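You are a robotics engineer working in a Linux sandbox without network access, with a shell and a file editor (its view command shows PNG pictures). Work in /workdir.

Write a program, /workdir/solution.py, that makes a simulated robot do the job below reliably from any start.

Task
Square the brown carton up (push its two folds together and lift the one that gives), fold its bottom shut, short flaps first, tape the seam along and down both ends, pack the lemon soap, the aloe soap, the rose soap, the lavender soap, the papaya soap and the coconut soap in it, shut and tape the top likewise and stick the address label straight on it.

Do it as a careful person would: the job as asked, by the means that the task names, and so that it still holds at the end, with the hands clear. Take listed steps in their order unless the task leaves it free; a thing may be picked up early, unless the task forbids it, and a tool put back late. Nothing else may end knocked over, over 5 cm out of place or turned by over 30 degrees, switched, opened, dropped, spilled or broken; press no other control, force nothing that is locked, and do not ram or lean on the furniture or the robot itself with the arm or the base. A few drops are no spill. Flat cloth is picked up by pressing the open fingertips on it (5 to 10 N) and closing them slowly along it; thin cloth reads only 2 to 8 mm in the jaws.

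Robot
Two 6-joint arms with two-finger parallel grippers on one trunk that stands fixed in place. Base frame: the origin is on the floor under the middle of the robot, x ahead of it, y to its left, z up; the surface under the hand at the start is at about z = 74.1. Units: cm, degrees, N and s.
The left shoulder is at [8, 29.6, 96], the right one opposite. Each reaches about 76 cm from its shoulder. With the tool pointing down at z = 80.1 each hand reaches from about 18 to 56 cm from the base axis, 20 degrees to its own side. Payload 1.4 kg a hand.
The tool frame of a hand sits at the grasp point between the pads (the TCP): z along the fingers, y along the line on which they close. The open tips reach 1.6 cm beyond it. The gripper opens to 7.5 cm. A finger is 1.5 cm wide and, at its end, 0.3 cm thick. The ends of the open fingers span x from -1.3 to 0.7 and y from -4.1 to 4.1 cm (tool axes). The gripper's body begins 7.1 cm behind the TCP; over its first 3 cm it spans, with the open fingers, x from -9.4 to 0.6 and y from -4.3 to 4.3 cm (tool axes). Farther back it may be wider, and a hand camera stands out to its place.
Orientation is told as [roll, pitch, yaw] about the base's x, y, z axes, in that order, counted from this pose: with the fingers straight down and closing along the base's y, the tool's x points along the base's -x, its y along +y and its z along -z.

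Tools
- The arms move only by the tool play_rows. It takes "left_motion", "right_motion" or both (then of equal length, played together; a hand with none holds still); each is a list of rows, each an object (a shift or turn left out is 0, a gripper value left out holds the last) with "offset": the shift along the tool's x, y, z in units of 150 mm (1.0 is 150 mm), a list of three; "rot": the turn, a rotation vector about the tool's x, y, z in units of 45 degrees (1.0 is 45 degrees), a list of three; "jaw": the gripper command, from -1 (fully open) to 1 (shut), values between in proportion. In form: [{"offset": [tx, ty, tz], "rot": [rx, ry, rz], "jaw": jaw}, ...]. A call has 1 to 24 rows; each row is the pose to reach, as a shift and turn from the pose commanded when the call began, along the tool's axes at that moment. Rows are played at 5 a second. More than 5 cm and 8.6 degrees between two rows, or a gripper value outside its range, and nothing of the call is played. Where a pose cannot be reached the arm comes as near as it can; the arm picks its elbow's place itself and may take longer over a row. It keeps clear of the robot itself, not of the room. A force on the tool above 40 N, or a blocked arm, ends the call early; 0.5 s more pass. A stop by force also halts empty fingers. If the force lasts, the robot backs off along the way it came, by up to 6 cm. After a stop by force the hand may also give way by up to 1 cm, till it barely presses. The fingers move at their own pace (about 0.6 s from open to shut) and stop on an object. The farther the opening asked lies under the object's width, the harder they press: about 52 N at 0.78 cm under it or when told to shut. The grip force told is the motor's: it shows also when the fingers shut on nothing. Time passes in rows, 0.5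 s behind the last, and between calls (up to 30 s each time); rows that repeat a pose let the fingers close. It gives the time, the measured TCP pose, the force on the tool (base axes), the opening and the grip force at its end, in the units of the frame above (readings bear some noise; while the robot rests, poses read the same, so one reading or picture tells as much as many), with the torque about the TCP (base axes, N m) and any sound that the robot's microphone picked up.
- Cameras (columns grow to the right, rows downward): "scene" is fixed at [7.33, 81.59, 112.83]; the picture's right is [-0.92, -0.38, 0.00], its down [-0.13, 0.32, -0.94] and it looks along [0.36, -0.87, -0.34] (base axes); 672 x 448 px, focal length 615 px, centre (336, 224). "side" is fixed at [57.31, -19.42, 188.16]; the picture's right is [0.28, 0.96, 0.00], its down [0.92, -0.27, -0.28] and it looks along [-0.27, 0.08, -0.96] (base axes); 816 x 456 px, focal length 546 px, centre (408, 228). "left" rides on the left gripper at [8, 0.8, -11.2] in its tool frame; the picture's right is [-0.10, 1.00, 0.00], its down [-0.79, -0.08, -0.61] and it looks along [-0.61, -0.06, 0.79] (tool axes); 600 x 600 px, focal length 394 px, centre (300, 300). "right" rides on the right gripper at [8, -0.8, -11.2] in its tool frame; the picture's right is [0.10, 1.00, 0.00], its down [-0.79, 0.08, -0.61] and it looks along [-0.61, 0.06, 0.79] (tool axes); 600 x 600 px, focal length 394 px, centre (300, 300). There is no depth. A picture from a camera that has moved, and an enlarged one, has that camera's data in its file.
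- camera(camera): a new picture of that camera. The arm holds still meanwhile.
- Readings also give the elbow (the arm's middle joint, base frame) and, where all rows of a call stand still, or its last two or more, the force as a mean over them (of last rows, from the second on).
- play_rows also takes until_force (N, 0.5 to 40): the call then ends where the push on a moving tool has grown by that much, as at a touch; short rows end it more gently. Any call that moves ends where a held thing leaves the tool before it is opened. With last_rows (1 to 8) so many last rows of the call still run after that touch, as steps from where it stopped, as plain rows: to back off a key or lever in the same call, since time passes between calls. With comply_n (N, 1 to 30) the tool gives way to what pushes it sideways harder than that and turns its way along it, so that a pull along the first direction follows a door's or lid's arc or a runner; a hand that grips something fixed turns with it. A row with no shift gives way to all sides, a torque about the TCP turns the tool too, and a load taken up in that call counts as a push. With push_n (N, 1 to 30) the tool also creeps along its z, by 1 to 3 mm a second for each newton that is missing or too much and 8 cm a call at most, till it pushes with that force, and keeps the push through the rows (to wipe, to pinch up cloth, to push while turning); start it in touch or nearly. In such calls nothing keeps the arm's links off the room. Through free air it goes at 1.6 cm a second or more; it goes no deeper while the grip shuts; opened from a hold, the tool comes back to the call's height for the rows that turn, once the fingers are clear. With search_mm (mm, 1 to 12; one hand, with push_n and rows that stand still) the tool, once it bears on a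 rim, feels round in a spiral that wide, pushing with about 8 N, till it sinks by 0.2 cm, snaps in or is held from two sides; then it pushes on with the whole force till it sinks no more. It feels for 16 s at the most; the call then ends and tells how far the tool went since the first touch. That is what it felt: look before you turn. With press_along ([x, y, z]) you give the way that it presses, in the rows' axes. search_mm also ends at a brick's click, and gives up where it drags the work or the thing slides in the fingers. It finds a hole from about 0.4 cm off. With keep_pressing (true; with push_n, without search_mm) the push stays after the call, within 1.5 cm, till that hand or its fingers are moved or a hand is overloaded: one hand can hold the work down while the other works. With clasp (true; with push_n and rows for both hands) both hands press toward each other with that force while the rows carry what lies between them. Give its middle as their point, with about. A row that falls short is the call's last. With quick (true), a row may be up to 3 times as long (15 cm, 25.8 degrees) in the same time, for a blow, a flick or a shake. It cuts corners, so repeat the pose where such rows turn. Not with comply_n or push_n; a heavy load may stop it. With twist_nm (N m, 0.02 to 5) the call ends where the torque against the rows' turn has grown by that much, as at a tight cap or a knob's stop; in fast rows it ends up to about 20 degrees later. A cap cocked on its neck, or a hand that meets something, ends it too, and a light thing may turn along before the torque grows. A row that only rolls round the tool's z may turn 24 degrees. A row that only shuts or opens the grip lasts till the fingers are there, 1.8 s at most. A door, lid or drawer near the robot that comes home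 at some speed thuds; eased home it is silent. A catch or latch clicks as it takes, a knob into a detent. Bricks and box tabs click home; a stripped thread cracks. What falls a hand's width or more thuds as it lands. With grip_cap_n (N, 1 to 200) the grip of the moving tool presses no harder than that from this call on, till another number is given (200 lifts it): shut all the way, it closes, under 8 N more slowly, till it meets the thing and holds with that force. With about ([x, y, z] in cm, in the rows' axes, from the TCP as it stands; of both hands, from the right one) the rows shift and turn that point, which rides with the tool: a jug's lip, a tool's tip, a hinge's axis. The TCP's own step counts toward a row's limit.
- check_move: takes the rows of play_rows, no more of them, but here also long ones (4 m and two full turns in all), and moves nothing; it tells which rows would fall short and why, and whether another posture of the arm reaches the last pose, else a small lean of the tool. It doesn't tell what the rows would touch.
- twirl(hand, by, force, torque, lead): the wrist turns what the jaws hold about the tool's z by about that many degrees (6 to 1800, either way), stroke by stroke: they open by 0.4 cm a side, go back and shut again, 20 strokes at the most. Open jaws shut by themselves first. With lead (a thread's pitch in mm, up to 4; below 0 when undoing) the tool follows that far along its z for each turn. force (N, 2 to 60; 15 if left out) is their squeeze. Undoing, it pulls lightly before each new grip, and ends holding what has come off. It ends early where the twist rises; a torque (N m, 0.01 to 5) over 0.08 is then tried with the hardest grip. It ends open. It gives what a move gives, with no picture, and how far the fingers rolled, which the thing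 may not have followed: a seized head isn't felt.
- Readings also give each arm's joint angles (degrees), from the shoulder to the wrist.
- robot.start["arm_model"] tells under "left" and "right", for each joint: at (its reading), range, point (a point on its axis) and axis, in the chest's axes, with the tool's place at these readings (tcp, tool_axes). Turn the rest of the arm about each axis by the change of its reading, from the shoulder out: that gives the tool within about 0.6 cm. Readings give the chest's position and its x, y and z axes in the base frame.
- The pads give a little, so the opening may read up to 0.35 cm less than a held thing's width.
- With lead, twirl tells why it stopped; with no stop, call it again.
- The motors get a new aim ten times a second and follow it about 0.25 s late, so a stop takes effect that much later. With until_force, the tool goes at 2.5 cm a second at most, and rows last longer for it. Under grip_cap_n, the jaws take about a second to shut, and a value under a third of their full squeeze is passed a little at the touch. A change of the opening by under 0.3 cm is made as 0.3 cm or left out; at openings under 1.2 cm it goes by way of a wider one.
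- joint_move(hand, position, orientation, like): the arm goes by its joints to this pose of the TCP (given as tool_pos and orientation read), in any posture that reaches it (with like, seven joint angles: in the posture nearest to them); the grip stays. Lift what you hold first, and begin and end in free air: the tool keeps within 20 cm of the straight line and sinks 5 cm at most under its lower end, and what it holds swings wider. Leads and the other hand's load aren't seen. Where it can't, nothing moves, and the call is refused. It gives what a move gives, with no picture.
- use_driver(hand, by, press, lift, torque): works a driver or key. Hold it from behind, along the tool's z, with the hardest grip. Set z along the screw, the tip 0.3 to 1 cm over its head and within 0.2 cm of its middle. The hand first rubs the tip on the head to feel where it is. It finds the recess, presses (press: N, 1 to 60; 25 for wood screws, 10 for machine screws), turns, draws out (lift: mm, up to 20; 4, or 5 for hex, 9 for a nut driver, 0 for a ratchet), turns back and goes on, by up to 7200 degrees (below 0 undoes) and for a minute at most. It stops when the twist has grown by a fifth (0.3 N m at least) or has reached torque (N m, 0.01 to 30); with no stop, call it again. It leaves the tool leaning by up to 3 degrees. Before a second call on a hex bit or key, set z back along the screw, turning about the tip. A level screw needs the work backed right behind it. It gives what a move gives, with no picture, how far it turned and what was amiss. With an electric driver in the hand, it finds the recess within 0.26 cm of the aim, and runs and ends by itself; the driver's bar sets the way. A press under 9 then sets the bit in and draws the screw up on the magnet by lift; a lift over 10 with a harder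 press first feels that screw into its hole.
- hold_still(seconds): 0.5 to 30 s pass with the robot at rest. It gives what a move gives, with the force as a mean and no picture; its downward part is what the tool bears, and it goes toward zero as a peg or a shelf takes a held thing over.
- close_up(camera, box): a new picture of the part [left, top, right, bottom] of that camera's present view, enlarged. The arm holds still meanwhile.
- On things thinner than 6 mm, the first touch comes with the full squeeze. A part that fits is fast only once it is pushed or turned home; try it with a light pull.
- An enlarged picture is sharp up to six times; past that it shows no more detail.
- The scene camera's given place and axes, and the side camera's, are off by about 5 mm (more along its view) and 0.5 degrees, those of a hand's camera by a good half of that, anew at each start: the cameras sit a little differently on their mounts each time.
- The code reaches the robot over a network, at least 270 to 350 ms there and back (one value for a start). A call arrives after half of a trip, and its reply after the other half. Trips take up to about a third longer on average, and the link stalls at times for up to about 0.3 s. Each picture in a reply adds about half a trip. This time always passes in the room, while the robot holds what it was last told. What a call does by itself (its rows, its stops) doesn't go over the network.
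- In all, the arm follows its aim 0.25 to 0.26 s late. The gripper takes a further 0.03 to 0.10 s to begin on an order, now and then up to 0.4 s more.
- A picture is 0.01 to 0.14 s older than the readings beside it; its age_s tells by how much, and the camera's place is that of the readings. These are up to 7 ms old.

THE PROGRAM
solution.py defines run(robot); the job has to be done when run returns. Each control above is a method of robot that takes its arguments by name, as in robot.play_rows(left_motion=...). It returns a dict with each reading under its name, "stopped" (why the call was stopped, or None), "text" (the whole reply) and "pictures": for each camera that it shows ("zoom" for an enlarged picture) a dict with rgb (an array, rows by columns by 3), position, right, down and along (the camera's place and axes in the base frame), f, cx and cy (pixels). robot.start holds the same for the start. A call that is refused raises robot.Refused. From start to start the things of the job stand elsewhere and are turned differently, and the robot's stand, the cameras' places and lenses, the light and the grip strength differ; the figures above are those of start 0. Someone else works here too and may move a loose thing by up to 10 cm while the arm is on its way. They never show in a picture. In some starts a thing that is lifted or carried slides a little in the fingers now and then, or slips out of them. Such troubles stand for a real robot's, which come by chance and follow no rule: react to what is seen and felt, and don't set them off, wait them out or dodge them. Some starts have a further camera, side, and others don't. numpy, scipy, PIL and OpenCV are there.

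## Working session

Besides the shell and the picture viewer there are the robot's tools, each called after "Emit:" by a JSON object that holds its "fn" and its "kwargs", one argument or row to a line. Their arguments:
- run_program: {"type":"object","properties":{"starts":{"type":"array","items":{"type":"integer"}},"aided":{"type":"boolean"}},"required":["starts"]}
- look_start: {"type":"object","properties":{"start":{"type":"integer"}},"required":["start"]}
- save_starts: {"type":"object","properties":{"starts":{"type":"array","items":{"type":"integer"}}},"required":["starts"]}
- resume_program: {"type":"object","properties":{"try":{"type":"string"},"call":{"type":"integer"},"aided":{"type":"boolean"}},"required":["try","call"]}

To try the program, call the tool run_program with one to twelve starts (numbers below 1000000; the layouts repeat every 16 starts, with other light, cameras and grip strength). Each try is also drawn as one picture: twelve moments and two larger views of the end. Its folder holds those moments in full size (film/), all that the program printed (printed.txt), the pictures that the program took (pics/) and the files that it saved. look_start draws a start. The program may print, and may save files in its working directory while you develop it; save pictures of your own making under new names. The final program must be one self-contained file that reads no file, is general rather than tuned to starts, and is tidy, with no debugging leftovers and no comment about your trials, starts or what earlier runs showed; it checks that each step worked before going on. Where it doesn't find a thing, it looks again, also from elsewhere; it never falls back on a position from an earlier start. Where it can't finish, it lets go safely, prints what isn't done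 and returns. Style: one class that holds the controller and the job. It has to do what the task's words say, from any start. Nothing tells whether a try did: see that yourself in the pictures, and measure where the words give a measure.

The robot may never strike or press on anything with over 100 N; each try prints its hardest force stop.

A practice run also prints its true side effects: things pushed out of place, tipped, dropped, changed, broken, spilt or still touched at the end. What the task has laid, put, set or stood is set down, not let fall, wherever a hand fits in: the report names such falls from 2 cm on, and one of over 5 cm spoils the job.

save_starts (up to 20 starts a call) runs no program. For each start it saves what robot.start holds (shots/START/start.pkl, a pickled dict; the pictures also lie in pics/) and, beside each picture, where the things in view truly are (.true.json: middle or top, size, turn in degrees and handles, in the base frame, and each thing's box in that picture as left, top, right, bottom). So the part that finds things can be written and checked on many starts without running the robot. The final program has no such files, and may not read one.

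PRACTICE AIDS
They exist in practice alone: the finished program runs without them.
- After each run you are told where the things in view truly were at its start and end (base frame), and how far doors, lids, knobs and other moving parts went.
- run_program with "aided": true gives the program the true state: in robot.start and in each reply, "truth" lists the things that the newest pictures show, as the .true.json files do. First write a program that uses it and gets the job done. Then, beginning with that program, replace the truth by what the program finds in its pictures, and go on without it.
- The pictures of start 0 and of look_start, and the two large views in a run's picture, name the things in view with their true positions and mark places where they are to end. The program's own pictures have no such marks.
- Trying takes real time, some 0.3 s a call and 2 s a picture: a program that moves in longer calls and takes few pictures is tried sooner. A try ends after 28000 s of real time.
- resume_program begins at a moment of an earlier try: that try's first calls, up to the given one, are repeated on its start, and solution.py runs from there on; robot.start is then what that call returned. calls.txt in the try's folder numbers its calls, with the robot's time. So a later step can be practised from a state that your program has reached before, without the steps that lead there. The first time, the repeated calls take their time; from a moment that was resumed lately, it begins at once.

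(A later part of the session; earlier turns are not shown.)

Emit:
{"fn": "run_program", "kwargs": {
  "starts": [0,1,2,3,5,6,7,9,10,11,12,13],
  "aided": true
}}

```text
start 0: the program ran to its end; ended at 88 s after 57 calls; force stops 0; side effects: none; picture: runs/056_start0/film.png
truly, at the start (base frame, cm): brown carton middle [34.5, -7.9, 74.3], turned -96.0 degrees; lemon soap middle [43.6, 34.5, 76.6], turned 170.0 degrees; brown carton inside top [30.0, -7.5, 82.4], turned -96.0 degrees; aloe soap middle [35.3, 36.0, 76.6], turned 170.0 degrees; rose soap middle [41.8, 24.1, 76.6], turned 170.0 degrees; lavender soap middle [33.5, 25.5, 76.6], turned 170.0 degrees; papaya soap middle [40.0, 13.7, 76.6], turned 170.0 degrees; coconut soap middle [31.7, 15.1, 76.6], turned 170.0 degrees; address label middle [43.1, -58.7, 82.7], turned -84.0 degrees; soap board middle [37.7, 25.4, 74.6], turned 170.0 degrees; brown carton left bottom flap middle [26.1, -4.1, 74.9], turned to 0.0 degrees (shut 90.0, open 0.0); brown carton front bottom flap middle [25.4, -7.0, 74.3], turned to 0.0 degrees (shut 90.0, open 0.0); brown carton left wall middle [34.8, -5.0, 74.9], turned to 2.0 degrees (shut 90.0, open 0.0); brown carton left top flap middle [43.5, -5.9, 74.9], turned to 0.0 degrees (shut 90.0, open 0.0); brown carton back bottom flap middle [23.7, -22.9, 75.2], turned to 0.0 degrees (shut 90.0, open 0.0); brown carton front top flap middle [43.5, -8.9, 74.3], turned to 0.0 degrees (shut 90.0, open 0.0)
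truly, at the end (base frame, cm): brown carton middle [34.5, -7.9, 74.3], turned -96.0 degrees; lemon soap middle [43.6, 34.5, 76.6], turned 170.0 degrees; brown carton inside top [30.0, -7.5, 82.4], turned -96.0 degrees; aloe soap middle [35.3, 36.0, 76.6], turned 170.0 degrees; rose soap middle [41.8, 24.1, 76.6], turned 170.0 degrees; lavender soap middle [33.5, 25.5, 76.6], turned 170.0 degrees; papaya soap middle [40.0, 13.7, 76.6], turned 170.0 degrees; coconut soap middle [31.7, 15.1, 76.6], turned 170.0 degrees; address label middle [43.1, -58.7, 82.7], turned -84.0 degrees; red tape gun middle [40.0, -45.0, 78.1], turned 6.0 degrees; label feeder middle [45.6, -58.5, 78.9], turned -84.0 degrees; packing tool board middle [40.9, -52.5, 74.6], turned -84.0 degrees; brown carton right wall middle [32.5, -26.9, 74.5], turned to 2.0 degrees (shut 90.0, open 0.0); brown carton right bottom flap middle [23.8, -25.9, 74.5], turned to -0.0 degrees (shut 90.0, open 0.0); soap board middle [37.7, 25.4, 74.6], turned 170.0 degrees; brown carton back wall middle [32.8, -23.9, 75.2], turned to 178.0 degrees (shut 90.0, open 0.0)
truly, parts that move: brown carton left bottom flap turns from 90 (shut) to 0 (open) degrees: 0 at the start, 0 to 0 on the way, 0 at the end; brown carton front bottom flap turns from 90 (shut) to 0 (open) degrees: 0 at the start, 0 to 0 on the way, 0 at the end; brown carton left wall turns from 90 (shut) to 0 (open) degrees: 2 at the start, 2 to 2 on the way, 2 at the end; brown carton left top flap turns from 90 (shut) to 0 (open) degrees: 0 at the start, 0 to 0 on the way, 0 at the end; brown carton back bottom flap turns from 90 (shut) to 0 (open) degrees: 0 at the start, 0 to 0 on the way, 0 at the end; brown carton front top flap turns from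 90 (shut) to 0 (open) degrees: 0 at the start, 0 to 0 on the way, 0 at the end; brown carton back wall turns from 90 (shut) to 0 (open) degrees: 178 at the start, 178 to 178 on the way, 178 at the end; brown carton back top flap turns from 90 (shut) to 0 (open) degrees: 0 at the start, 0 to 0 on the way, 0 at the end

start 1: the program ran to its end; ended at 90 s after 57 calls; force stops 0; side effects: none; picture: runs/056_start1/film.png
truly, at the start (base frame, cm): brown carton middle [48.4, -2.2, 75.5], turned -97.0 degrees; lemon soap middle [60.5, 26.4, 77.8], turned 79.0 degrees; brown carton inside top [44.0, -1.7, 83.7], turned -97.0 degrees; aloe soap middle [62.3, 35.5, 77.8], turned 79.0 degrees; rose soap middle [50.5, 28.4, 77.8], turned 79.0 degrees; lavender soap middle [52.3, 37.5, 77.8], turned 79.0 degrees; papaya soap middle [40.5, 30.5, 77.8], turned 79.0 degrees; coconut soap middle [42.4, 39.5, 77.8], turned 79.0 degrees; address label middle [48.8, -55.4, 83.9], turned -89.0 degrees; brown carton front bottom flap middle [39.4, -1.1, 75.5], turned to 0.0 degrees (shut 90.0, open 0.0); brown carton left bottom flap middle [40.1, 1.8, 76.2], turned to 0.0 degrees (shut 90.0, open 0.0); brown carton back bottom flap middle [37.4, -17.0, 76.4], turned to 0.0 degrees (shut 90.0, open 0.0); brown carton right bottom flap middle [37.4, -20.0, 75.8], turned to -0.0 degrees (shut 90.0, open 0.0); brown carton left wall middle [48.8, 0.8, 76.2], turned to 2.0 degrees (shut 90.0, open 0.0); brown carton back wall middle [46.5, -18.1, 76.4], turned to 178.0 degrees (shut 90.0, open 0.0); brown carton right wall middle [46.1, -21.1, 75.8], turned to 2.0 degrees (shut 90.0, open 0.0)
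truly, at the end (base frame, cm): lemon soap middle [60.5, 26.4, 77.8], turned 79.0 degrees; brown carton inside top [44.0, -1.7, 83.7], turned -97.0 degrees; aloe soap middle [62.3, 35.5, 77.8], turned 79.0 degrees; rose soap middle [50.5, 28.4, 77.8], turned 79.0 degrees; lavender soap middle [52.3, 37.5, 77.8], turned 79.0 degrees; papaya soap middle [40.5, 30.5, 77.8], turned 79.0 degrees; coconut soap middle [42.4, 39.5, 77.8], turned 79.0 degrees; address label middle [48.8, -55.4, 83.9], turned -89.0 degrees; red tape gun middle [46.8, -41.5, 79.3], turned 1.0 degrees; packing tool board middle [47.1, -49.0, 75.9], turned -89.0 degrees; label feeder middle [51.4, -55.3, 80.2], turned -89.0 degrees; soap board middle [52.0, 32.9, 75.8], turned 79.0 degrees; brown carton right bottom flap middle [37.4, -20.0, 75.8], turned to -0.0 degrees (shut 90.0, open 0.0)
truly, parts that move: brown carton front bottom flap turns from 90 (shut) to 0 (open) degrees: 0 at the start, 0 to 0 on the way, 0 at the end; brown carton left bottom flap turns from 90 (shut) to 0 (open) degrees: 0 at the start, 0 to 0 on the way, 0 at the end; brown carton back bottom flap turns from 90 (shut) to 0 (open) degrees: 0 at the start, 0 to 0 on the way, 0 at the end; brown carton right bottom flap turns from 90 (shut) to 0 (open) degrees: -0 at the start, -0 to -0 on the way, -0 at the end; brown carton left wall turns from 90 (shut) to 0 (open) degrees: 2 at the start, 2 to 2 on the way, 2 at the end; brown carton back wall turns from 90 (shut) to 0 (open) degrees: 178 at the start, 178 to 178 on the way, 178 at the end; brown carton right wall turns from 90 (shut) to 0 (open) degrees: 2 at the start, 2 to 2 on the way, 2 at the end; brown carton right top flap turns from 90 (shut) to 0 (open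) degrees: -0 at the start, -0 to -0 on the way, -0 at the end

start 2: the program ran to its end; ended at 85 s after 57 calls; force stops 0; side effects: none; picture: runs/056_start2/film.png
truly, at the start (base frame, cm): brown carton middle [36.7, 3.7, 75.1], turned -76.0 degrees; lemon soap middle [55.4, 43.3, 77.6], turned 154.0 degrees; brown carton inside top [32.4, 2.5, 83.3], turned -76.0 degrees; aloe soap middle [47.7, 47.1, 77.6], turned 154.0 degrees; rose soap middle [51.0, 34.2, 77.6], turned 154.0 degrees; lavender soap middle [43.3, 38.0, 77.6], turned 154.0 degrees; papaya soap middle [46.5, 25.2, 77.6], turned 154.0 degrees; coconut soap middle [38.8, 28.9, 77.6], turned 154.0 degrees; address label middle [41.7, -47.0, 83.6], turned -92.0 degrees; brown carton left bottom flap middle [27.5, 4.4, 75.8], turned to 0.0 degrees (shut 90.0, open 0.0); brown carton front bottom flap middle [27.9, 1.4, 75.1], turned to 0.0 degrees (shut 90.0, open 0.0); brown carton left wall middle [36.0, 6.6, 75.8], turned to 2.0 degrees (shut 90.0, open 0.0); brown carton back bottom flap middle [31.8, -14.1, 76.1], turned to 0.0 degrees (shut 90.0, open 0.0); brown carton back wall middle [40.7, -11.8, 76.1], turned to 178.0 degrees (shut 90.0, open 0.0); brown carton right bottom flap middle [33.0, -16.9, 75.4], turned to -0.0 degrees (shut 90.0, open 0.0); brown carton left top flap middle [44.5, 8.7, 75.8], turned to 0.0 degrees (shut 90.0, open 0.0)
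truly, at the end (base frame, cm): lemon soap middle [55.4, 43.3, 77.6], turned 154.0 degrees; brown carton inside top [32.4, 2.5, 83.3], turned -76.0 degrees; aloe soap middle [47.7, 47.1, 77.6], turned 154.0 degrees; rose soap middle [51.0, 34.2, 77.6], turned 154.0 degrees; lavender soap middle [43.3, 38.0, 77.6], turned 154.0 degrees; papaya soap middle [46.5, 25.2, 77.6], turned 154.0 degrees; coconut soap middle [38.8, 28.9, 77.6], turned 154.0 degrees; address label middle [41.7, -47.0, 83.6], turned -92.0 degrees; label feeder middle [44.3, -47.0, 79.8], turned -92.0 degrees; red tape gun middle [40.5, -33.0, 78.9], turned -2.0 degrees; packing tool board middle [40.4, -40.5, 75.5], turned -92.0 degrees; soap board middle [47.4, 36.7, 75.5], turned 154.0 degrees
truly, parts that move: brown carton left bottom flap turns from 90 (shut) to 0 (open) degrees: 0 at the start, 0 to 0 on the way, 0 at the end; brown carton front bottom flap turns from 90 (shut) to 0 (open) degrees: 0 at the start, 0 to 0 on the way, 0 at the end; brown carton left wall turns from 90 (shut) to 0 (open) degrees: 2 at the start, 2 to 2 on the way, 2 at the end; brown carton back bottom flap turns from 90 (shut) to 0 (open) degrees: 0 at the start, 0 to 0 on the way, 0 at the end; brown carton back wall turns from 90 (shut) to 0 (open) degrees: 178 at the start, 178 to 178 on the way, 178 at the end; brown carton right bottom flap turns from 90 (shut) to 0 (open) degrees: -0 at the start, -0 to -0 on the way, -0 at the end; brown carton left top flap turns from 90 (shut) to 0 (open) degrees: 0 at the start, 0 to 0 on the way, 0 at the end; brown carton front top flap turns from 90 (shut) to 0 (open) degrees: 0 at the start, 0 to 0 on the way, 0 at the end

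start 3: the program ran to its end; ended at 92 s after 57 calls; force stops 0; side effects: none; picture: runs/056_start3/film.png
truly, at the start (base frame, cm): brown carton middle [43.3, 10.5, 74.8], turned -99.0 degrees; lemon soap middle [63.7, 38.3, 77.2], turned 95.0 degrees; brown carton inside top [38.8, 11.2, 83.0], turned -99.0 degrees; aloe soap middle [62.9, 47.3, 77.2], turned 95.0 degrees; rose soap middle [53.7, 37.4, 77.2], turned 95.0 degrees; lavender soap middle [52.9, 46.4, 77.2], turned 95.0 degrees; papaya soap middle [43.7, 36.5, 77.2], turned 95.0 degrees; coconut soap middle [42.9, 45.5, 77.2], turned 95.0 degrees; address label middle [51.0, -40.3, 83.2], turned -88.0 degrees; brown carton back bottom flap middle [31.8, -3.9, 75.7], turned to 0.0 degrees (shut 90.0, open 0.0); brown carton front bottom flap middle [34.2, 11.9, 74.8], turned to 0.0 degrees (shut 90.0, open 0.0); brown carton right bottom flap middle [31.8, -7.0, 75.1], turned to -0.0 degrees (shut 90.0, open 0.0); brown carton left bottom flap middle [35.1, 14.8, 75.5], turned to 0.0 degrees (shut 90.0, open 0.0); brown carton back wall middle [40.9, -5.3, 75.7], turned to 178.0 degrees (shut 90.0, open 0.0); brown carton left wall middle [43.7, 13.5, 75.5], turned to 2.0 degrees (shut 90.0, open 0.0); brown carton back top flap middle [49.9, -6.7, 75.7], turned to 0.0 degrees (shut 90.0, open 0.0)
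truly, at the end (base frame, cm): brown carton middle [43.3, 10.5, 74.8], turned -99.0 degrees; lemon soap middle [63.7, 38.3, 77.2], turned 95.0 degrees; brown carton inside top [38.8, 11.2, 83.0], turned -99.0 degrees; aloe soap middle [62.9, 47.3, 77.2], turned 95.0 degrees; rose soap middle [53.7, 37.4, 77.2], turned 95.0 degrees; lavender soap middle [52.9, 46.4, 77.2], turned 95.0 degrees; papaya soap middle [43.7, 36.5, 77.2], turned 95.0 degrees; coconut soap middle [42.9, 45.5, 77.2], turned 95.0 degrees; address label middle [51.0, -40.3, 83.2], turned -88.0 degrees; label feeder middle [53.6, -40.2, 79.5], turned -88.0 degrees; packing tool board middle [49.2, -33.9, 75.2], turned -88.0 degrees; soap board middle [53.9, 42.0, 75.1], turned 95.0 degrees
truly, parts that move: brown carton back bottom flap turns from 90 (shut) to 0 (open) degrees: 0 at the start, 0 to 0 on the way, 0 at the end; brown carton front bottom flap turns from 90 (shut) to 0 (open) degrees: 0 at the start, 0 to 0 on the way, 0 at the end; brown carton right bottom flap turns from 90 (shut) to 0 (open) degrees: -0 at the start, -0 to -0 on the way, -0 at the end; brown carton left bottom flap turns from 90 (shut) to 0 (open) degrees: 0 at the start, 0 to 0 on the way, 0 at the end; brown carton back wall turns from 90 (shut) to 0 (open) degrees: 178 at the start, 178 to 178 on the way, 178 at the end; brown carton left wall turns from 90 (shut) to 0 (open) degrees: 2 at the start, 2 to 2 on the way, 2 at the end; brown carton back top flap turns from 90 (shut) to 0 (open) degrees: 0 at the start, 0 to 0 on the way, 0 at the end; brown carton left top flap turns from 90 (shut) to 0 (open) degrees: 0 at the start, 0 to 0 on the way, 0 at the end

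start 5: the program ran to its end; ended at 92 s after 57 calls; force stops 0; side effects: none; picture: runs/056_start5/film.png
truly, at the start (base frame, cm): brown carton middle [44.4, -14.1, 75.0], turned -110.0 degrees; lemon soap middle [59.7, 28.2, 77.4], turned -178.0 degrees; brown carton inside top [40.2, -12.6, 83.2], turned -110.0 degrees; aloe soap middle [50.2, 28.0, 77.4], turned -178.0 degrees; rose soap middle [60.0, 18.2, 77.4], turned -178.0 degrees; lavender soap middle [50.5, 17.9, 77.4], turned -178.0 degrees; papaya soap middle [60.3, 8.2, 77.4], turned -178.0 degrees; coconut soap middle [50.8, 7.9, 77.4], turned -178.0 degrees; address label middle [45.0, -67.9, 83.4], turned -80.0 degrees; brown carton left bottom flap middle [37.2, -8.3, 75.7], turned to 0.0 degrees (shut 90.0, open 0.0); brown carton front bottom flap middle [35.8, -11.1, 75.0], turned to 0.0 degrees (shut 90.0, open 0.0); brown carton back bottom flap middle [30.5, -26.1, 75.9], turned to 0.0 degrees (shut 90.0, open 0.0); brown carton left wall middle [45.4, -11.3, 75.7], turned to 2.0 degrees (shut 90.0, open 0.0); brown carton right bottom flap middle [29.8, -29.1, 75.3], turned to -0.0 degrees (shut 90.0, open 0.0); brown carton back wall middle [39.1, -29.2, 75.9], turned to 178.0 degrees (shut 90.0, open 0.0); brown carton right wall middle [38.1, -32.0, 75.3], turned to 2.0 degrees (shut 90.0, open 0.0)
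truly, at the end (base frame, cm): lemon soap middle [59.7, 28.2, 77.4], turned -178.0 degrees; brown carton inside top [40.2, -12.6, 83.2], turned -110.0 degrees; aloe soap middle [50.2, 28.0, 77.4], turned -178.0 degrees; rose soap middle [60.0, 18.2, 77.4], turned -178.0 degrees; lavender soap middle [50.5, 17.9, 77.4], turned -178.0 degrees; papaya soap middle [60.3, 8.2, 77.4], turned -178.0 degrees; coconut soap middle [50.8, 7.9, 77.4], turned -178.0 degrees; address label middle [45.0, -67.9, 83.4], turned -80.0 degrees; red tape gun middle [40.8, -54.5, 78.8], turned 10.0 degrees; brown carton right bottom flap middle [29.8, -29.1, 75.3], turned to -0.0 degrees (shut 90.0, open 0.0); brown carton right wall middle [38.1, -32.0, 75.3], turned to 2.0 degrees (shut 90.0, open 0.0); brown carton back bottom flap middle [30.5, -26.1, 75.9], turned to 0.0 degrees (shut 90.0, open 0.0); brown carton back wall middle [39.1, -29.2, 75.9], turned to 178.0 degrees (shut 90.0, open 0.0); brown carton right top flap middle [46.3, -34.9, 75.3], turned to -0.0 degrees (shut 90.0, open 0.0); packing tool board middle [42.4, -61.8, 75.4], turned -80.0 degrees; brown carton back top flap middle [47.7, -32.2, 75.9], turned to 0.0 degrees (shut 90.0, open 0.0)
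truly, parts that move: brown carton left bottom flap turns from 90 (shut) to 0 (open) degrees: 0 at the start, 0 to 0 on the way, 0 at the end; brown carton front bottom flap turns from 90 (shut) to 0 (open) degrees: 0 at the start, 0 to 0 on the way, 0 at the end; brown carton back bottom flap turns from 90 (shut) to 0 (open) degrees: 0 at the start, 0 to 0 on the way, 0 at the end; brown carton left wall turns from 90 (shut) to 0 (open) degrees: 2 at the start, 2 to 2 on the way, 2 at the end; brown carton right bottom flap turns from 90 (shut) to 0 (open) degrees: -0 at the start, -0 to -0 on the way, -0 at the end; brown carton back wall turns from 90 (shut) to 0 (open) degrees: 178 at the start, 178 to 178 on the way, 178 at the end; brown carton right wall turns from 90 (shut) to 0 (open) degrees: 2 at the start, 2 to 2 on the way, 2 at the end; brown carton left top flap turns from 90 (shut) to 0 (open) degrees: 0 at the start, 0 to 0 on the way, 0 at the end

start 6: the program ran to its end; ended at 89 s after 57 calls; force stops 0; side effects: none; picture: runs/056_start6/film.png
truly, at the start (base frame, cm): brown carton middle [42.0, -5.1, 75.4], turned -78.0 degrees; lemon soap middle [45.6, 21.0, 77.9], turned 19.0 degrees; brown carton inside top [37.7, -6.1, 83.6], turned -78.0 degrees; aloe soap middle [54.0, 23.9, 77.9], turned 19.0 degrees; rose soap middle [42.4, 30.3, 77.9], turned 19.0 degrees; lavender soap middle [50.8, 33.2, 77.9], turned 19.0 degrees; papaya soap middle [39.2, 39.6, 77.9], turned 19.0 degrees; coconut soap middle [47.6, 42.5, 77.9], turned 19.0 degrees; address label middle [51.4, -56.1, 83.9], turned -80.0 degrees; brown carton left bottom flap middle [32.9, -4.0, 76.1], turned to 0.0 degrees (shut 90.0, open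 0.0); brown carton front bottom flap middle [33.1, -7.1, 75.4], turned to 0.0 degrees (shut 90.0, open 0.0); brown carton left wall middle [41.4, -2.2, 76.1], turned to 2.0 degrees (shut 90.0, open 0.0); brown carton back bottom flap middle [36.5, -22.7, 76.4], turned to 0.0 degrees (shut 90.0, open 0.0); brown carton left top flap middle [50.0, -0.4, 76.1], turned to 0.0 degrees (shut 90.0, open 0.0); brown carton front top flap middle [51.0, -3.2, 75.4], turned to 0.0 degrees (shut 90.0, open 0.0); brown carton back wall middle [45.4, -20.8, 76.4], turned to 178.0 degrees (shut 90.0, open 0.0)
truly, at the end (base frame, cm): brown carton middle [42.0, -5.1, 75.4], turned -78.0 degrees; lemon soap middle [45.6, 21.0, 77.9], turned 19.0 degrees; brown carton inside top [37.7, -6.1, 83.6], turned -78.0 degrees; aloe soap middle [54.0, 23.9, 77.9], turned 19.0 degrees; rose soap middle [42.4, 30.3, 77.9], turned 19.0 degrees; lavender soap middle [50.8, 33.2, 77.9], turned 19.0 degrees; papaya soap middle [39.2, 39.6, 77.9], turned 19.0 degrees; coconut soap middle [47.6, 42.5, 77.9], turned 19.0 degrees; address label middle [51.4, -56.1, 83.9], turned -80.0 degrees; red tape gun middle [47.2, -42.7, 79.2], turned 10.0 degrees; packing tool board middle [48.7, -50.1, 75.8], turned -80.0 degrees; brown carton right bottom flap middle [37.5, -25.6, 75.7], turned to -0.0 degrees (shut 90.0, open 0.0); brown carton back bottom flap middle [36.5, -22.7, 76.4], turned to 0.0 degrees (shut 90.0, open 0.0); label feeder middle [53.9, -55.7, 80.1], turned -80.0 degrees; soap board middle [46.8, 31.2, 75.8], turned 19.0 degrees; brown carton right wall middle [46.0, -23.7, 75.7], turned to 2.0 degrees (shut 90.0, open 0.0)
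truly, parts that move: brown carton left bottom flap turns from 90 (shut) to 0 (open) degrees: 0 at the start, 0 to 0 on the way, 0 at the end; brown carton front bottom flap turns from 90 (shut) to 0 (open) degrees: 0 at the start, 0 to 0 on the way, 0 at the end; brown carton left wall turns from 90 (shut) to 0 (open) degrees: 2 at the start, 2 to 2 on the way, 2 at the end; brown carton back bottom flap turns from 90 (shut) to 0 (open) degrees: 0 at the start, 0 to 0 on the way, 0 at the end; brown carton left top flap turns from 90 (shut) to 0 (open) degrees: 0 at the start, 0 to 0 on the way, 0 at the end; brown carton front top flap turns from 90 (shut) to 0 (open) degrees: 0 at the start, 0 to 0 on the way, 0 at the end; brown carton back wall turns from 90 (shut) to 0 (open) degrees: 178 at the start, 178 to 178 on the way, 178 at the end; brown carton right bottom flap turns from 90 (shut) to 0 (open) degrees: -0 at the start, -0 to -0 on the way, -0 at the end

start 7: the program ran to its end; ended at 88 s after 57 calls; force stops 0; side effects: none; picture: runs/056_start7/film.png
truly, at the start (base frame, cm): brown carton middle [42.4, -3.9, 74.3], turned -97.0 degrees; lemon soap middle [41.0, 38.6, 76.8], turned -97.0 degrees; brown carton inside top [38.0, -3.4, 82.5], turned -97.0 degrees; aloe soap middle [40.0, 30.1, 76.8], turned -97.0 degrees; rose soap middle [50.7, 37.5, 76.8], turned -97.0 degrees; lavender soap middle [49.6, 28.9, 76.8], turned -97.0 degrees; papaya soap middle [60.3, 36.3, 76.8], turned -97.0 degrees; coconut soap middle [59.3, 27.7, 76.8], turned -97.0 degrees; address label middle [49.3, -54.3, 82.7], turned -85.0 degrees; brown carton front bottom flap middle [33.3, -2.8, 74.3], turned to 0.0 degrees (shut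 90.0, open 0.0); brown carton left bottom flap middle [34.1, 0.2, 75.0], turned to 0.0 degrees (shut 90.0, open 0.0); brown carton back bottom flap middle [31.4, -18.7, 75.3], turned to 0.0 degrees (shut 90.0, open 0.0); brown carton right bottom flap middle [31.4, -21.7, 74.6], turned to -0.0 degrees (shut 90.0, open 0.0); brown carton left wall middle [42.8, -0.9, 75.0], turned to 2.0 degrees (shut 90.0, open 0.0); soap board middle [49.6, 33.3, 74.7], turned -97.0 degrees; brown carton back wall middle [40.4, -19.8, 75.3], turned to 178.0 degrees (shut 90.0, open 0.0)
truly, at the end (base frame, cm): lemon soap middle [41.0, 38.6, 76.8], turned -97.0 degrees; brown carton inside top [38.0, -3.4, 82.5], turned -97.0 degrees; aloe soap middle [40.0, 30.1, 76.8], turned -97.0 degrees; rose soap middle [50.7, 37.5, 76.8], turned -97.0 degrees; lavender soap middle [49.6, 28.9, 76.8], turned -97.0 degrees; papaya soap middle [60.3, 36.3, 76.8], turned -97.0 degrees; coconut soap middle [59.3, 27.7, 76.8], turned -97.0 degrees; address label middle [49.3, -54.3, 82.7], turned -85.0 degrees; red tape gun middle [46.5, -40.5, 78.1], turned 5.0 degrees; packing tool board middle [47.3, -48.0, 74.7], turned -85.0 degrees; label feeder middle [51.9, -54.1, 79.0], turned -85.0 degrees; brown carton right bottom flap middle [31.4, -21.7, 74.6], turned to -0.0 degrees (shut 90.0, open 0.0); soap board middle [49.6, 33.3, 74.7], turned -97.0 degrees; brown carton right wall middle [40.0, -22.8, 74.6], turned to 2.0 degrees (shut 90.0, open 0.0)
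truly, parts that move: brown carton front bottom flap turns from 90 (shut) to 0 (open) degrees: 0 at the start, 0 to 0 on the way, 0 at the end; brown carton left bottom flap turns from 90 (shut) to 0 (open) degrees: 0 at the start, 0 to 0 on the way, 0 at the end; brown carton back bottom flap turns from 90 (shut) to 0 (open) degrees: 0 at the start, 0 to 0 on the way, 0 at the end; brown carton right bottom flap turns from 90 (shut) to 0 (open) degrees: -0 at the start, -0 to -0 on the way, -0 at the end; brown carton left wall turns from 90 (shut) to 0 (open) degrees: 2 at the start, 2 to 2 on the way, 2 at the end; brown carton back wall turns from 90 (shut) to 0 (open) degrees: 178 at the start, 178 to 178 on the way, 178 at the end; brown carton right wall turns from 90 (shut) to 0 (open) degrees: 2 at the start, 2 to 2 on the way, 2 at the end; brown carton left top flap turns from 90 (shut) to 0 (open) degrees: 0 at the start, 0 to 0 on the way, 0 at the end

start 9: the program ran to its end; ended at 92 s after 57 calls; force stops 0; side effects: none; picture: runs/056_start9/film.png
truly, at the start (base frame, cm): brown carton middle [39.3, -3.3, 74.2], turned -87.0 degrees; lemon soap middle [47.9, 20.5, 76.7], turned 42.0 degrees; brown carton inside top [34.9, -3.5, 82.4], turned -87.0 degrees; aloe soap middle [54.1, 26.2, 76.7], turned 42.0 degrees; rose soap middle [40.7, 28.4, 76.7], turned 42.0 degrees; lavender soap middle [46.9, 34.0, 76.7], turned 42.0 degrees; papaya soap middle [33.5, 36.3, 76.7], turned 42.0 degrees; coconut soap middle [39.7, 41.9, 76.7], turned 42.0 degrees; address label middle [46.0, -53.9, 82.6], turned -87.0 degrees; brown carton left bottom flap middle [30.4, -0.7, 74.9], turned to 0.0 degrees (shut 90.0, open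 0.0); brown carton front bottom flap middle [30.2, -3.7, 74.2], turned to 0.0 degrees (shut 90.0, open 0.0); soap board middle [44.2, 30.8, 74.6], turned 42.0 degrees; brown carton left wall middle [39.2, -0.2, 74.9], turned to 2.0 degrees (shut 90.0, open 0.0); brown carton back bottom flap middle [31.1, -19.7, 75.2], turned to 0.0 degrees (shut 90.0, open 0.0); brown carton left top flap middle [47.9, 0.2, 74.9], turned to 0.0 degrees (shut 90.0, open 0.0); brown carton back wall middle [40.2, -19.2, 75.2], turned to 178.0 degrees (shut 90.0, open 0.0)
truly, at the end (base frame, cm): lemon soap middle [47.9, 20.5, 76.7], turned 42.0 degrees; brown carton inside top [34.9, -3.5, 82.4], turned -87.0 degrees; aloe soap middle [54.1, 26.2, 76.7], turned 42.0 degrees; rose soap middle [40.7, 28.4, 76.7], turned 42.0 degrees; lavender soap middle [46.9, 34.0, 76.7], turned 42.0 degrees; papaya soap middle [33.5, 36.3, 76.7], turned 42.0 degrees; coconut soap middle [39.7, 41.9, 76.7], turned 42.0 degrees; address label middle [46.0, -53.9, 82.6], turned -87.0 degrees; red tape gun middle [43.6, -40.0, 78.0], turned 3.0 degrees; label feeder middle [48.6, -53.7, 78.9], turned -87.0 degrees; packing tool board middle [44.2, -47.6, 74.6], turned -87.0 degrees; brown carton right bottom flap middle [31.6, -22.7, 74.5], turned to -0.0 degrees (shut 90.0, open 0.0); soap board middle [44.2, 30.8, 74.6], turned 42.0 degrees; brown carton back bottom flap middle [31.1, -19.7, 75.2], turned to 0.0 degrees (shut 90.0, open 0.0)
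truly, parts that move: brown carton left bottom flap turns from 90 (shut) to 0 (open) degrees: 0 at the start, 0 to 0 on the way, 0 at the end; brown carton front bottom flap turns from 90 (shut) to 0 (open) degrees: 0 at the start, 0 to 0 on the way, 0 at the end; brown carton left wall turns from 90 (shut) to 0 (open) degrees: 2 at the start, 2 to 2 on the way, 2 at the end; brown carton back bottom flap turns from 90 (shut) to 0 (open) degrees: 0 at the start, 0 to 0 on the way, 0 at the end; brown carton left top flap turns from 90 (shut) to 0 (open) degrees: 0 at the start, 0 to 0 on the way, 0 at the end; brown carton back wall turns from 90 (shut) to 0 (open) degrees: 178 at the start, 178 to 178 on the way, 178 at the end; brown carton right bottom flap turns from 90 (shut) to 0 (open) degrees: -0 at the start, -0 to -0 on the way, -0 at the end; brown carton front top flap turns from 90 (shut) to 0 (open) degrees: 0 at the start, 0 to 0 on the way, 0 at the end

start 10: the program ran to its end; ended at 91 s after 57 calls; force stops 0; side effects: none; picture: runs/056_start10/film.png
truly, at the start (base frame, cm): brown carton middle [40.1, 2.7, 75.4], turned -107.0 degrees; lemon soap middle [30.9, 36.9, 77.8], turned -105.0 degrees; brown carton inside top [35.8, 4.0, 83.5], turned -107.0 degrees; aloe soap middle [28.6, 28.0, 77.8], turned -105.0 degrees; rose soap middle [40.9, 34.3, 77.8], turned -105.0 degrees; lavender soap middle [38.6, 25.4, 77.8], turned -105.0 degrees; papaya soap middle [51.0, 31.7, 77.8], turned -105.0 degrees; coconut soap middle [48.6, 22.8, 77.8], turned -105.0 degrees; address label middle [39.8, -53.0, 83.8], turned -95.0 degrees; brown carton back bottom flap middle [26.5, -9.8, 76.3], turned to 0.0 degrees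 (shut 90.0, open 0.0); brown carton front bottom flap middle [31.3, 5.4, 75.4], turned to 0.0 degrees (shut 90.0, open 0.0); brown carton right bottom flap middle [26.0, -12.8, 75.6], turned to -0.0 degrees (shut 90.0, open 0.0); brown carton left bottom flap middle [32.6, 8.2, 76.0], turned to 0.0 degrees (shut 90.0, open 0.0); brown carton back wall middle [35.3, -12.6, 76.3], turned to 178.0 degrees (shut 90.0, open 0.0); brown carton left wall middle [41.0, 5.5, 76.0], turned to 2.0 degrees (shut 90.0, open 0.0); brown carton back top flap middle [44.0, -15.3, 76.3], turned to 0.0 degrees (shut 90.0, open 0.0)
truly, at the end (base frame, cm): brown carton middle [40.1, 2.7, 75.4], turned -107.0 degrees; lemon soap middle [30.9, 36.9, 77.8], turned -105.0 degrees; brown carton inside top [35.8, 4.0, 83.5], turned -107.0 degrees; aloe soap middle [28.6, 28.0, 77.8], turned -105.0 degrees; rose soap middle [40.9, 34.3, 77.8], turned -105.0 degrees; lavender soap middle [38.6, 25.4, 77.8], turned -105.0 degrees; papaya soap middle [51.0, 31.7, 77.8], turned -105.0 degrees; coconut soap middle [48.6, 22.8, 77.8], turned -105.0 degrees; address label middle [39.8, -53.0, 83.8], turned -95.0 degrees; label feeder middle [42.4, -53.3, 80.0], turned -95.0 degrees; red tape gun middle [39.5, -39.0, 79.2], turned -5.0 degrees; packing tool board middle [38.9, -46.5, 75.7], turned -95.0 degrees; soap board middle [39.2, 30.0, 75.7], turned -105.0 degrees
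truly, parts that move: brown carton back bottom flap turns from 90 (shut) to 0 (open) degrees: 0 at the start, 0 to 0 on the way, 0 at the end; brown carton front bottom flap turns from 90 (shut) to 0 (open) degrees: 0 at the start, 0 to 0 on the way, 0 at the end; brown carton right bottom flap turns from 90 (shut) to 0 (open) degrees: -0 at the start, -0 to -0 on the way, -0 at the end; brown carton left bottom flap turns from 90 (shut) to 0 (open) degrees: 0 at the start, 0 to 0 on the way, 0 at the end; brown carton back wall turns from 90 (shut) to 0 (open) degrees: 178 at the start, 178 to 178 on the way, 178 at the end; brown carton left wall turns from 90 (shut) to 0 (open) degrees: 2 at the start, 2 to 2 on the way, 2 at the end; brown carton back top flap turns from 90 (shut) to 0 (open) degrees: 0 at the start, 0 to 0 on the way, 0 at the end; brown carton left top flap turns from 90 (shut) to 0 (open) degrees: 0 at the start, 0 to 0 on the way, 0 at the end

start 11: the program ran to its end; ended at 87 s after 57 calls; force stops 0; side effects: none; picture: runs/056_start11/film.png
truly, at the start (base frame, cm): brown carton middle [36.6, -11.3, 75.4], turned -96.0 degrees; lemon soap middle [47.1, 11.0, 77.7], turned 7.0 degrees; brown carton inside top [32.1, -10.9, 83.6], turned -96.0 degrees; aloe soap middle [55.5, 12.0, 77.7], turned 7.0 degrees; rose soap middle [46.0, 20.9, 77.7], turned 7.0 degrees; lavender soap middle [54.4, 21.8, 77.7], turned 7.0 degrees; papaya soap middle [44.9, 30.7, 77.7], turned 7.0 degrees; coconut soap middle [53.2, 31.7, 77.7], turned 7.0 degrees; address label middle [35.5, -62.4, 83.8], turned -96.0 degrees; brown carton left bottom flap middle [28.2, -7.4, 76.1], turned to 0.0 degrees (shut 90.0, open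 0.0); brown carton front bottom flap middle [27.5, -10.4, 75.4], turned to 0.0 degrees (shut 90.0, open 0.0); brown carton left wall middle [36.9, -8.3, 76.1], turned to 2.0 degrees (shut 90.0, open 0.0); brown carton back bottom flap middle [25.9, -26.3, 76.3], turned to 0.0 degrees (shut 90.0, open 0.0); brown carton back wall middle [35.0, -27.2, 76.3], turned to 178.0 degrees (shut 90.0, open 0.0); brown carton left top flap middle [45.6, -9.2, 76.1], turned to 0.0 degrees (shut 90.0, open 0.0); brown carton front top flap middle [45.7, -12.2, 75.4], turned to 0.0 degrees (shut 90.0, open 0.0)
truly, at the end (base frame, cm): lemon soap middle [47.1, 11.0, 77.7], turned 7.0 degrees; brown carton inside top [32.1, -10.9, 83.6], turned -96.0 degrees; aloe soap middle [55.5, 12.0, 77.7], turned 7.0 degrees; rose soap middle [46.0, 20.9, 77.7], turned 7.0 degrees; lavender soap middle [54.4, 21.8, 77.7], turned 7.0 degrees; papaya soap middle [44.9, 30.7, 77.7], turned 7.0 degrees; coconut soap middle [53.2, 31.7, 77.7], turned 7.0 degrees; address label middle [35.5, -62.4, 83.8], turned -96.0 degrees; red tape gun middle [35.2, -48.3, 79.2], turned -6.0 degrees; label feeder middle [38.0, -62.6, 80.1], turned -96.0 degrees; packing tool board middle [34.6, -55.8, 75.8], turned -96.0 degrees; brown carton right bottom flap middle [26.0, -29.3, 75.7], turned to -0.0 degrees (shut 90.0, open 0.0); brown carton right wall middle [34.7, -30.2, 75.7], turned to 2.0 degrees (shut 90.0, open 0.0); brown carton back bottom flap middle [25.9, -26.3, 76.3], turned to 0.0 degrees (shut 90.0, open 0.0); brown carton back wall middle [35.0, -27.2, 76.3], turned to 178.0 degrees (shut 90.0, open 0.0); brown carton back top flap middle [44.1, -28.1, 76.3], turned to 0.0 degrees (shut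 90.0, open 0.0)
truly, parts that move: brown carton left bottom flap turns from 90 (shut) to 0 (open) degrees: 0 at the start, 0 to 0 on the way, 0 at the end; brown carton front bottom flap turns from 90 (shut) to 0 (open) degrees: 0 at the start, 0 to 0 on the way, 0 at the end; brown carton left wall turns from 90 (shut) to 0 (open) degrees: 2 at the start, 2 to 2 on the way, 2 at the end; brown carton back bottom flap turns from 90 (shut) to 0 (open) degrees: 0 at the start, 0 to 0 on the way, 0 at the end; brown carton back wall turns from 90 (shut) to 0 (open) degrees: 178 at the start, 178 to 178 on the way, 178 at the end; brown carton left top flap turns from 90 (shut) to 0 (open) degrees: 0 at the start, 0 to 0 on the way, 0 at the end; brown carton front top flap turns from 90 (shut) to 0 (open) degrees: 0 at the start, 0 to 0 on the way, 0 at the end; brown carton back top flap turns from 90 (shut) to 0 (open) degrees: 0 at the start, 0 to 0 on the way, 0 at the end

start 12: the program ran to its end; ended at 91 s after 57 calls; force stops 0; side effects: none; picture: runs/056_start12/film.png
truly, at the start (base frame, cm): brown carton middle [36.4, 8.6, 75.2], turned -91.0 degrees; lemon soap middle [29.6, 29.0, 77.5], turned -9.0 degrees; brown carton inside top [31.9, 8.7, 83.4], turned -91.0 degrees; aloe soap middle [39.1, 27.4, 77.5], turned -9.0 degrees; rose soap middle [31.4, 39.8, 77.5], turned -9.0 degrees; lavender soap middle [40.9, 38.3, 77.5], turned -9.0 degrees; papaya soap middle [33.2, 50.7, 77.5], turned -9.0 degrees; coconut soap middle [42.7, 49.1, 77.5], turned -9.0 degrees; address label middle [39.1, -42.4, 83.7], turned -91.0 degrees; brown carton back bottom flap middle [26.9, -7.2, 76.2], turned to 0.0 degrees (shut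 90.0, open 0.0); brown carton front bottom flap middle [27.3, 8.8, 75.2], turned to 0.0 degrees (shut 90.0, open 0.0); brown carton left bottom flap middle [27.7, 11.8, 75.9], turned to 0.0 degrees (shut 90.0, open 0.0); brown carton back wall middle [36.0, -7.4, 76.2], turned to 178.0 degrees (shut 90.0, open 0.0); brown carton right bottom flap middle [27.2, -10.2, 75.5], turned to -0.0 degrees (shut 90.0, open 0.0); brown carton left wall middle [36.5, 11.6, 75.9], turned to 2.0 degrees (shut 90.0, open 0.0); brown carton right wall middle [35.9, -10.4, 75.5], turned to 2.0 degrees (shut 90.0, open 0.0)
truly, at the end (base frame, cm): lemon soap middle [29.6, 29.0, 77.5], turned -9.0 degrees; brown carton inside top [31.9, 8.7, 83.4], turned -91.0 degrees; aloe soap middle [39.1, 27.4, 77.5], turned -9.0 degrees; rose soap middle [31.4, 39.8, 77.5], turned -9.0 degrees; lavender soap middle [40.9, 38.3, 77.5], turned -9.0 degrees; papaya soap middle [33.2, 50.7, 77.5], turned -9.0 degrees; coconut soap middle [42.7, 49.1, 77.5], turned -9.0 degrees; address label middle [39.1, -42.4, 83.7], turned -91.0 degrees; label feeder middle [41.7, -42.5, 79.9], turned -91.0 degrees; packing tool board middle [37.8, -36.0, 75.6], turned -91.0 degrees; soap board middle [36.0, 38.4, 75.6], turned -9.0 degrees; red tape gun middle [37.8, -28.4, 79.1], turned -1.0 degrees
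truly, parts that move: brown carton back bottom flap turns from 90 (shut) to 0 (open) degrees: 0 at the start, 0 to 0 on the way, 0 at the end; brown carton front bottom flap turns from 90 (shut) to 0 (open) degrees: 0 at the start, 0 to 0 on the way, 0 at the end; brown carton left bottom flap turns from 90 (shut) to 0 (open) degrees: 0 at the start, 0 to 0 on the way, 0 at the end; brown carton back wall turns from 90 (shut) to 0 (open) degrees: 178 at the start, 178 to 178 on the way, 178 at the end; brown carton right bottom flap turns from 90 (shut) to 0 (open) degrees: -0 at the start, -0 to -0 on the way, -0 at the end; brown carton left wall turns from 90 (shut) to 0 (open) degrees: 2 at the start, 2 to 2 on the way, 2 at the end; brown carton right wall turns from 90 (shut) to 0 (open) degrees: 2 at the start, 2 to 2 on the way, 2 at the end; brown carton back top flap turns from 90 (shut) to 0 (open) degrees: 0 at the start, 0 to 0 on the way, 0 at the end

start 13: the program ran to its end; ended at 86 s after 57 calls; force stops 0; side effects: none; picture: runs/056_start13/film.png
truly, at the start (base frame, cm): brown carton middle [40.9, 5.7, 74.8], turned -88.0 degrees; lemon soap middle [32.9, 26.7, 77.3], turned 8.0 degrees; brown carton inside top [36.4, 5.5, 83.0], turned -88.0 degrees; aloe soap middle [41.2, 27.9, 77.3], turned 8.0 degrees; rose soap middle [31.5, 37.0, 77.3], turned 8.0 degrees; lavender soap middle [39.8, 38.2, 77.3], turned 8.0 degrees; papaya soap middle [30.0, 47.3, 77.3], turned 8.0 degrees; coconut soap middle [38.3, 48.5, 77.3], turned 8.0 degrees; address label middle [46.5, -45.1, 83.3], turned -88.0 degrees; brown carton front bottom flap middle [31.8, 5.4, 74.8], turned to 0.0 degrees (shut 90.0, open 0.0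); brown carton left bottom flap middle [32.1, 8.4, 75.5], turned to 0.0 degrees (shut 90.0, open 0.0); brown carton back bottom flap middle [32.3, -10.6, 75.8], turned to 0.0 degrees (shut 90.0, open 0.0); soap board middle [35.7, 37.0, 75.2], turned 8.0 degrees; brown carton left wall middle [40.8, 8.7, 75.5], turned to 2.0 degrees (shut 90.0, open 0.0); brown carton right bottom flap middle [32.8, -13.6, 75.1], turned to -0.0 degrees (shut 90.0, open 0.0); brown carton back wall middle [41.4, -10.3, 75.8], turned to 178.0 degrees (shut 90.0, open 0.0)
truly, at the end (base frame, cm): lemon soap middle [32.9, 26.7, 77.3], turned 8.0 degrees; brown carton inside top [36.4, 5.5, 83.0], turned -88.0 degrees; aloe soap middle [41.2, 27.9, 77.3], turned 8.0 degrees; rose soap middle [31.5, 37.0, 77.3], turned 8.0 degrees; lavender soap middle [39.8, 38.2, 77.3], turned 8.0 degrees; papaya soap middle [30.0, 47.3, 77.3], turned 8.0 degrees; coconut soap middle [38.3, 48.5, 77.3], turned 8.0 degrees; address label middle [46.5, -45.1, 83.3], turned -88.0 degrees; soap board middle [35.7, 37.0, 75.2], turned 8.0 degrees; label feeder middle [49.1, -45.0, 79.5], turned -88.0 degrees; packing tool board middle [44.8, -38.7, 75.2], turned -88.0 degrees; red tape gun middle [44.4, -31.2, 78.6], turned 2.0 degrees
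truly, parts that move: brown carton front bottom flap turns from 90 (shut) to 0 (open) degrees: 0 at the start, 0 to 0 on the way, 0 at the end; brown carton left bottom flap turns from 90 (shut) to 0 (open) degrees: 0 at the start, 0 to 0 on the way, 0 at the end; brown carton back bottom flap turns from 90 (shut) to 0 (open) degrees: 0 at the start, 0 to 0 on the way, 0 at the end; brown carton left wall turns from 90 (shut) to 0 (open) degrees: 2 at the start, 2 to 2 on the way, 2 at the end; brown carton right bottom flap turns from 90 (shut) to 0 (open) degrees: -0 at the start, -0 to -0 on the way, -0 at the end; brown carton back wall turns from 90 (shut) to 0 (open) degrees: 178 at the start, 178 to 178 on the way, 178 at the end; brown carton left top flap turns from 90 (shut) to 0 (open) degrees: 0 at the start, 0 to 0 on the way, 0 at the end; brown carton front top flap turns from 90 (shut) to 0 (open) degrees: 0 at the start, 0 to 0 on the way, 0 at the end
```

Emit:
{"fn": "run_program", "kwargs": {
  "starts": [14,15],
  "aided": true
}}

```text
start 14: the program ran to its end; ended at 91 s after 57 calls; force stops 0; side effects: none; picture: runs/057_start14/film.png
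truly, at the start (base frame, cm): brown carton middle [44.8, 6.3, 75.2], turned -96.0 degrees; lemon soap middle [48.5, 46.8, 77.7], turned -123.0 degrees; brown carton inside top [40.3, 6.7, 83.4], turned -96.0 degrees; aloe soap middle [43.2, 38.7, 77.7], turned -123.0 degrees; rose soap middle [57.1, 41.2, 77.7], turned -123.0 degrees; lavender soap middle [51.8, 33.1, 77.7], turned -123.0 degrees; papaya soap middle [65.6, 35.6, 77.7], turned -123.0 degrees; coconut soap middle [60.3, 27.5, 77.7], turned -123.0 degrees; address label middle [42.0, -45.5, 83.7], turned -95.0 degrees; brown carton back bottom flap middle [34.0, -8.7, 76.2], turned to 0.0 degrees (shut 90.0, open 0.0); brown carton front bottom flap middle [35.7, 7.2, 75.2], turned to 0.0 degrees (shut 90.0, open 0.0); brown carton left bottom flap middle [36.4, 10.2, 75.9], turned to 0.0 degrees (shut 90.0, open 0.0); brown carton back wall middle [43.1, -9.6, 76.2], turned to 178.0 degrees (shut 90.0, open 0.0); brown carton left wall middle [45.1, 9.3, 75.9], turned to 2.0 degrees (shut 90.0, open 0.0); brown carton back top flap middle [52.2, -10.6, 76.2], turned to 0.0 degrees (shut 90.0, open 0.0); brown carton front top flap middle [53.8, 5.3, 75.2], turned to 0.0 degrees (shut 90.0, open 0.0)
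truly, at the end (base frame, cm): brown carton middle [44.8, 6.3, 75.2], turned -96.0 degrees; lemon soap middle [48.5, 46.8, 77.7], turned -123.0 degrees; brown carton inside top [40.3, 6.7, 83.4], turned -96.0 degrees; aloe soap middle [43.2, 38.7, 77.7], turned -123.0 degrees; rose soap middle [57.1, 41.2, 77.7], turned -123.0 degrees; lavender soap middle [51.8, 33.1, 77.7], turned -123.0 degrees; papaya soap middle [65.6, 35.6, 77.7], turned -123.0 degrees; coconut soap middle [60.3, 27.5, 77.7], turned -123.0 degrees; address label middle [42.0, -45.5, 83.7], turned -95.0 degrees; label feeder middle [44.6, -45.8, 79.9], turned -95.0 degrees; packing tool board middle [41.0, -39.0, 75.6], turned -95.0 degrees; red tape gun middle [41.5, -31.5, 79.1], turned -5.0 degrees
truly, parts that move: brown carton back bottom flap turns from 90 (shut) to 0 (open) degrees: 0 at the start, 0 to 0 on the way, 0 at the end; brown carton front bottom flap turns from 90 (shut) to 0 (open) degrees: 0 at the start, 0 to 0 on the way, 0 at the end; brown carton left bottom flap turns from 90 (shut) to 0 (open) degrees: 0 at the start, 0 to 0 on the way, 0 at the end; brown carton back wall turns from 90 (shut) to 0 (open) degrees: 178 at the start, 178 to 178 on the way, 178 at the end; brown carton left wall turns from 90 (shut) to 0 (open) degrees: 2 at the start, 2 to 2 on the way, 2 at the end; brown carton back top flap turns from 90 (shut) to 0 (open) degrees: 0 at the start, 0 to 0 on the way, 0 at the end; brown carton front top flap turns from 90 (shut) to 0 (open) degrees: 0 at the start, 0 to 0 on the way, 0 at the end; brown carton left top flap turns from 90 (shut) to 0 (open) degrees: 0 at the start, 0 to 0 on the way, 0 at the end

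start 15: the program ran to its end; ended at 88 s after 57 calls; force stops 0; side effects: none; picture: runs/057_start15/film.png
truly, at the start (base frame, cm): brown carton middle [44.2, 7.4, 75.4], turned -94.0 degrees; lemon soap middle [38.8, 31.3, 77.6], turned -26.0 degrees; brown carton inside top [39.7, 7.6, 83.5], turned -94.0 degrees; aloe soap middle [46.4, 27.6, 77.6], turned -26.0 degrees; rose soap middle [43.1, 40.0, 77.6], turned -26.0 degrees; lavender soap middle [50.7, 36.2, 77.6], turned -26.0 degrees; papaya soap middle [47.4, 48.6, 77.6], turned -26.0 degrees; coconut soap middle [55.0, 44.8, 77.6], turned -26.0 degrees; address label middle [50.4, -50.9, 83.8], turned -83.0 degrees; brown carton back bottom flap middle [34.1, -8.0, 76.3], turned to 0.0 degrees (shut 90.0, open 0.0); brown carton right bottom flap middle [34.3, -11.1, 75.6], turned to -0.0 degrees (shut 90.0, open 0.0); brown carton front bottom flap middle [35.0, 7.9, 75.4], turned to 0.0 degrees (shut 90.0, open 0.0); brown carton left bottom flap middle [35.6, 10.9, 76.0], turned to 0.0 degrees (shut 90.0, open 0.0); soap board middle [46.7, 37.6, 75.7], turned -26.0 degrees; brown carton back wall middle [43.2, -8.6, 76.3], turned to 178.0 degrees (shut 90.0, open 0.0); brown carton right wall middle [43.0, -11.6, 75.6], turned to 2.0 degrees (shut 90.0, open 0.0)
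truly, at the end (base frame, cm): lemon soap middle [38.8, 31.3, 77.6], turned -26.0 degrees; brown carton inside top [39.7, 7.6, 83.5], turned -94.0 degrees; aloe soap middle [46.4, 27.6, 77.6], turned -26.0 degrees; rose soap middle [43.1, 40.0, 77.6], turned -26.0 degrees; lavender soap middle [50.7, 36.2, 77.6], turned -26.0 degrees; papaya soap middle [47.4, 48.6, 77.6], turned -26.0 degrees; coconut soap middle [55.0, 44.8, 77.6], turned -26.0 degrees; address label middle [50.4, -50.9, 83.8], turned -83.0 degrees; red tape gun middle [47.0, -37.3, 79.2], turned 7.0 degrees; label feeder middle [53.0, -50.5, 80.0], turned -83.0 degrees; packing tool board middle [48.1, -44.7, 75.7], turned -83.0 degrees; soap board middle [46.7, 37.6, 75.7], turned -26.0 degrees
truly, parts that move: brown carton back bottom flap turns from 90 (shut) to 0 (open) degrees: 0 at the start, 0 to 0 on the way, 0 at the end; brown carton right bottom flap turns from 90 (shut) to 0 (open) degrees: -0 at the start, -0 to -0 on the way, -0 at the end; brown carton front bottom flap turns from 90 (shut) to 0 (open) degrees: 0 at the start, 0 to 0 on the way, 0 at the end; brown carton left bottom flap turns from 90 (shut) to 0 (open) degrees: 0 at the start, 0 to 0 on the way, 0 at the end; brown carton back wall turns from 90 (shut) to 0 (open) degrees: 178 at the start, 178 to 178 on the way, 178 at the end; brown carton right wall turns from 90 (shut) to 0 (open) degrees: 2 at the start, 2 to 2 on the way, 2 at the end; brown carton left wall turns from 90 (shut) to 0 (open) degrees: 2 at the start, 2 to 2 on the way, 2 at the end; brown carton left top flap turns from 90 (shut) to 0 (open) degrees: 0 at the start, 0 to 0 on the way, 0 at the end
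```

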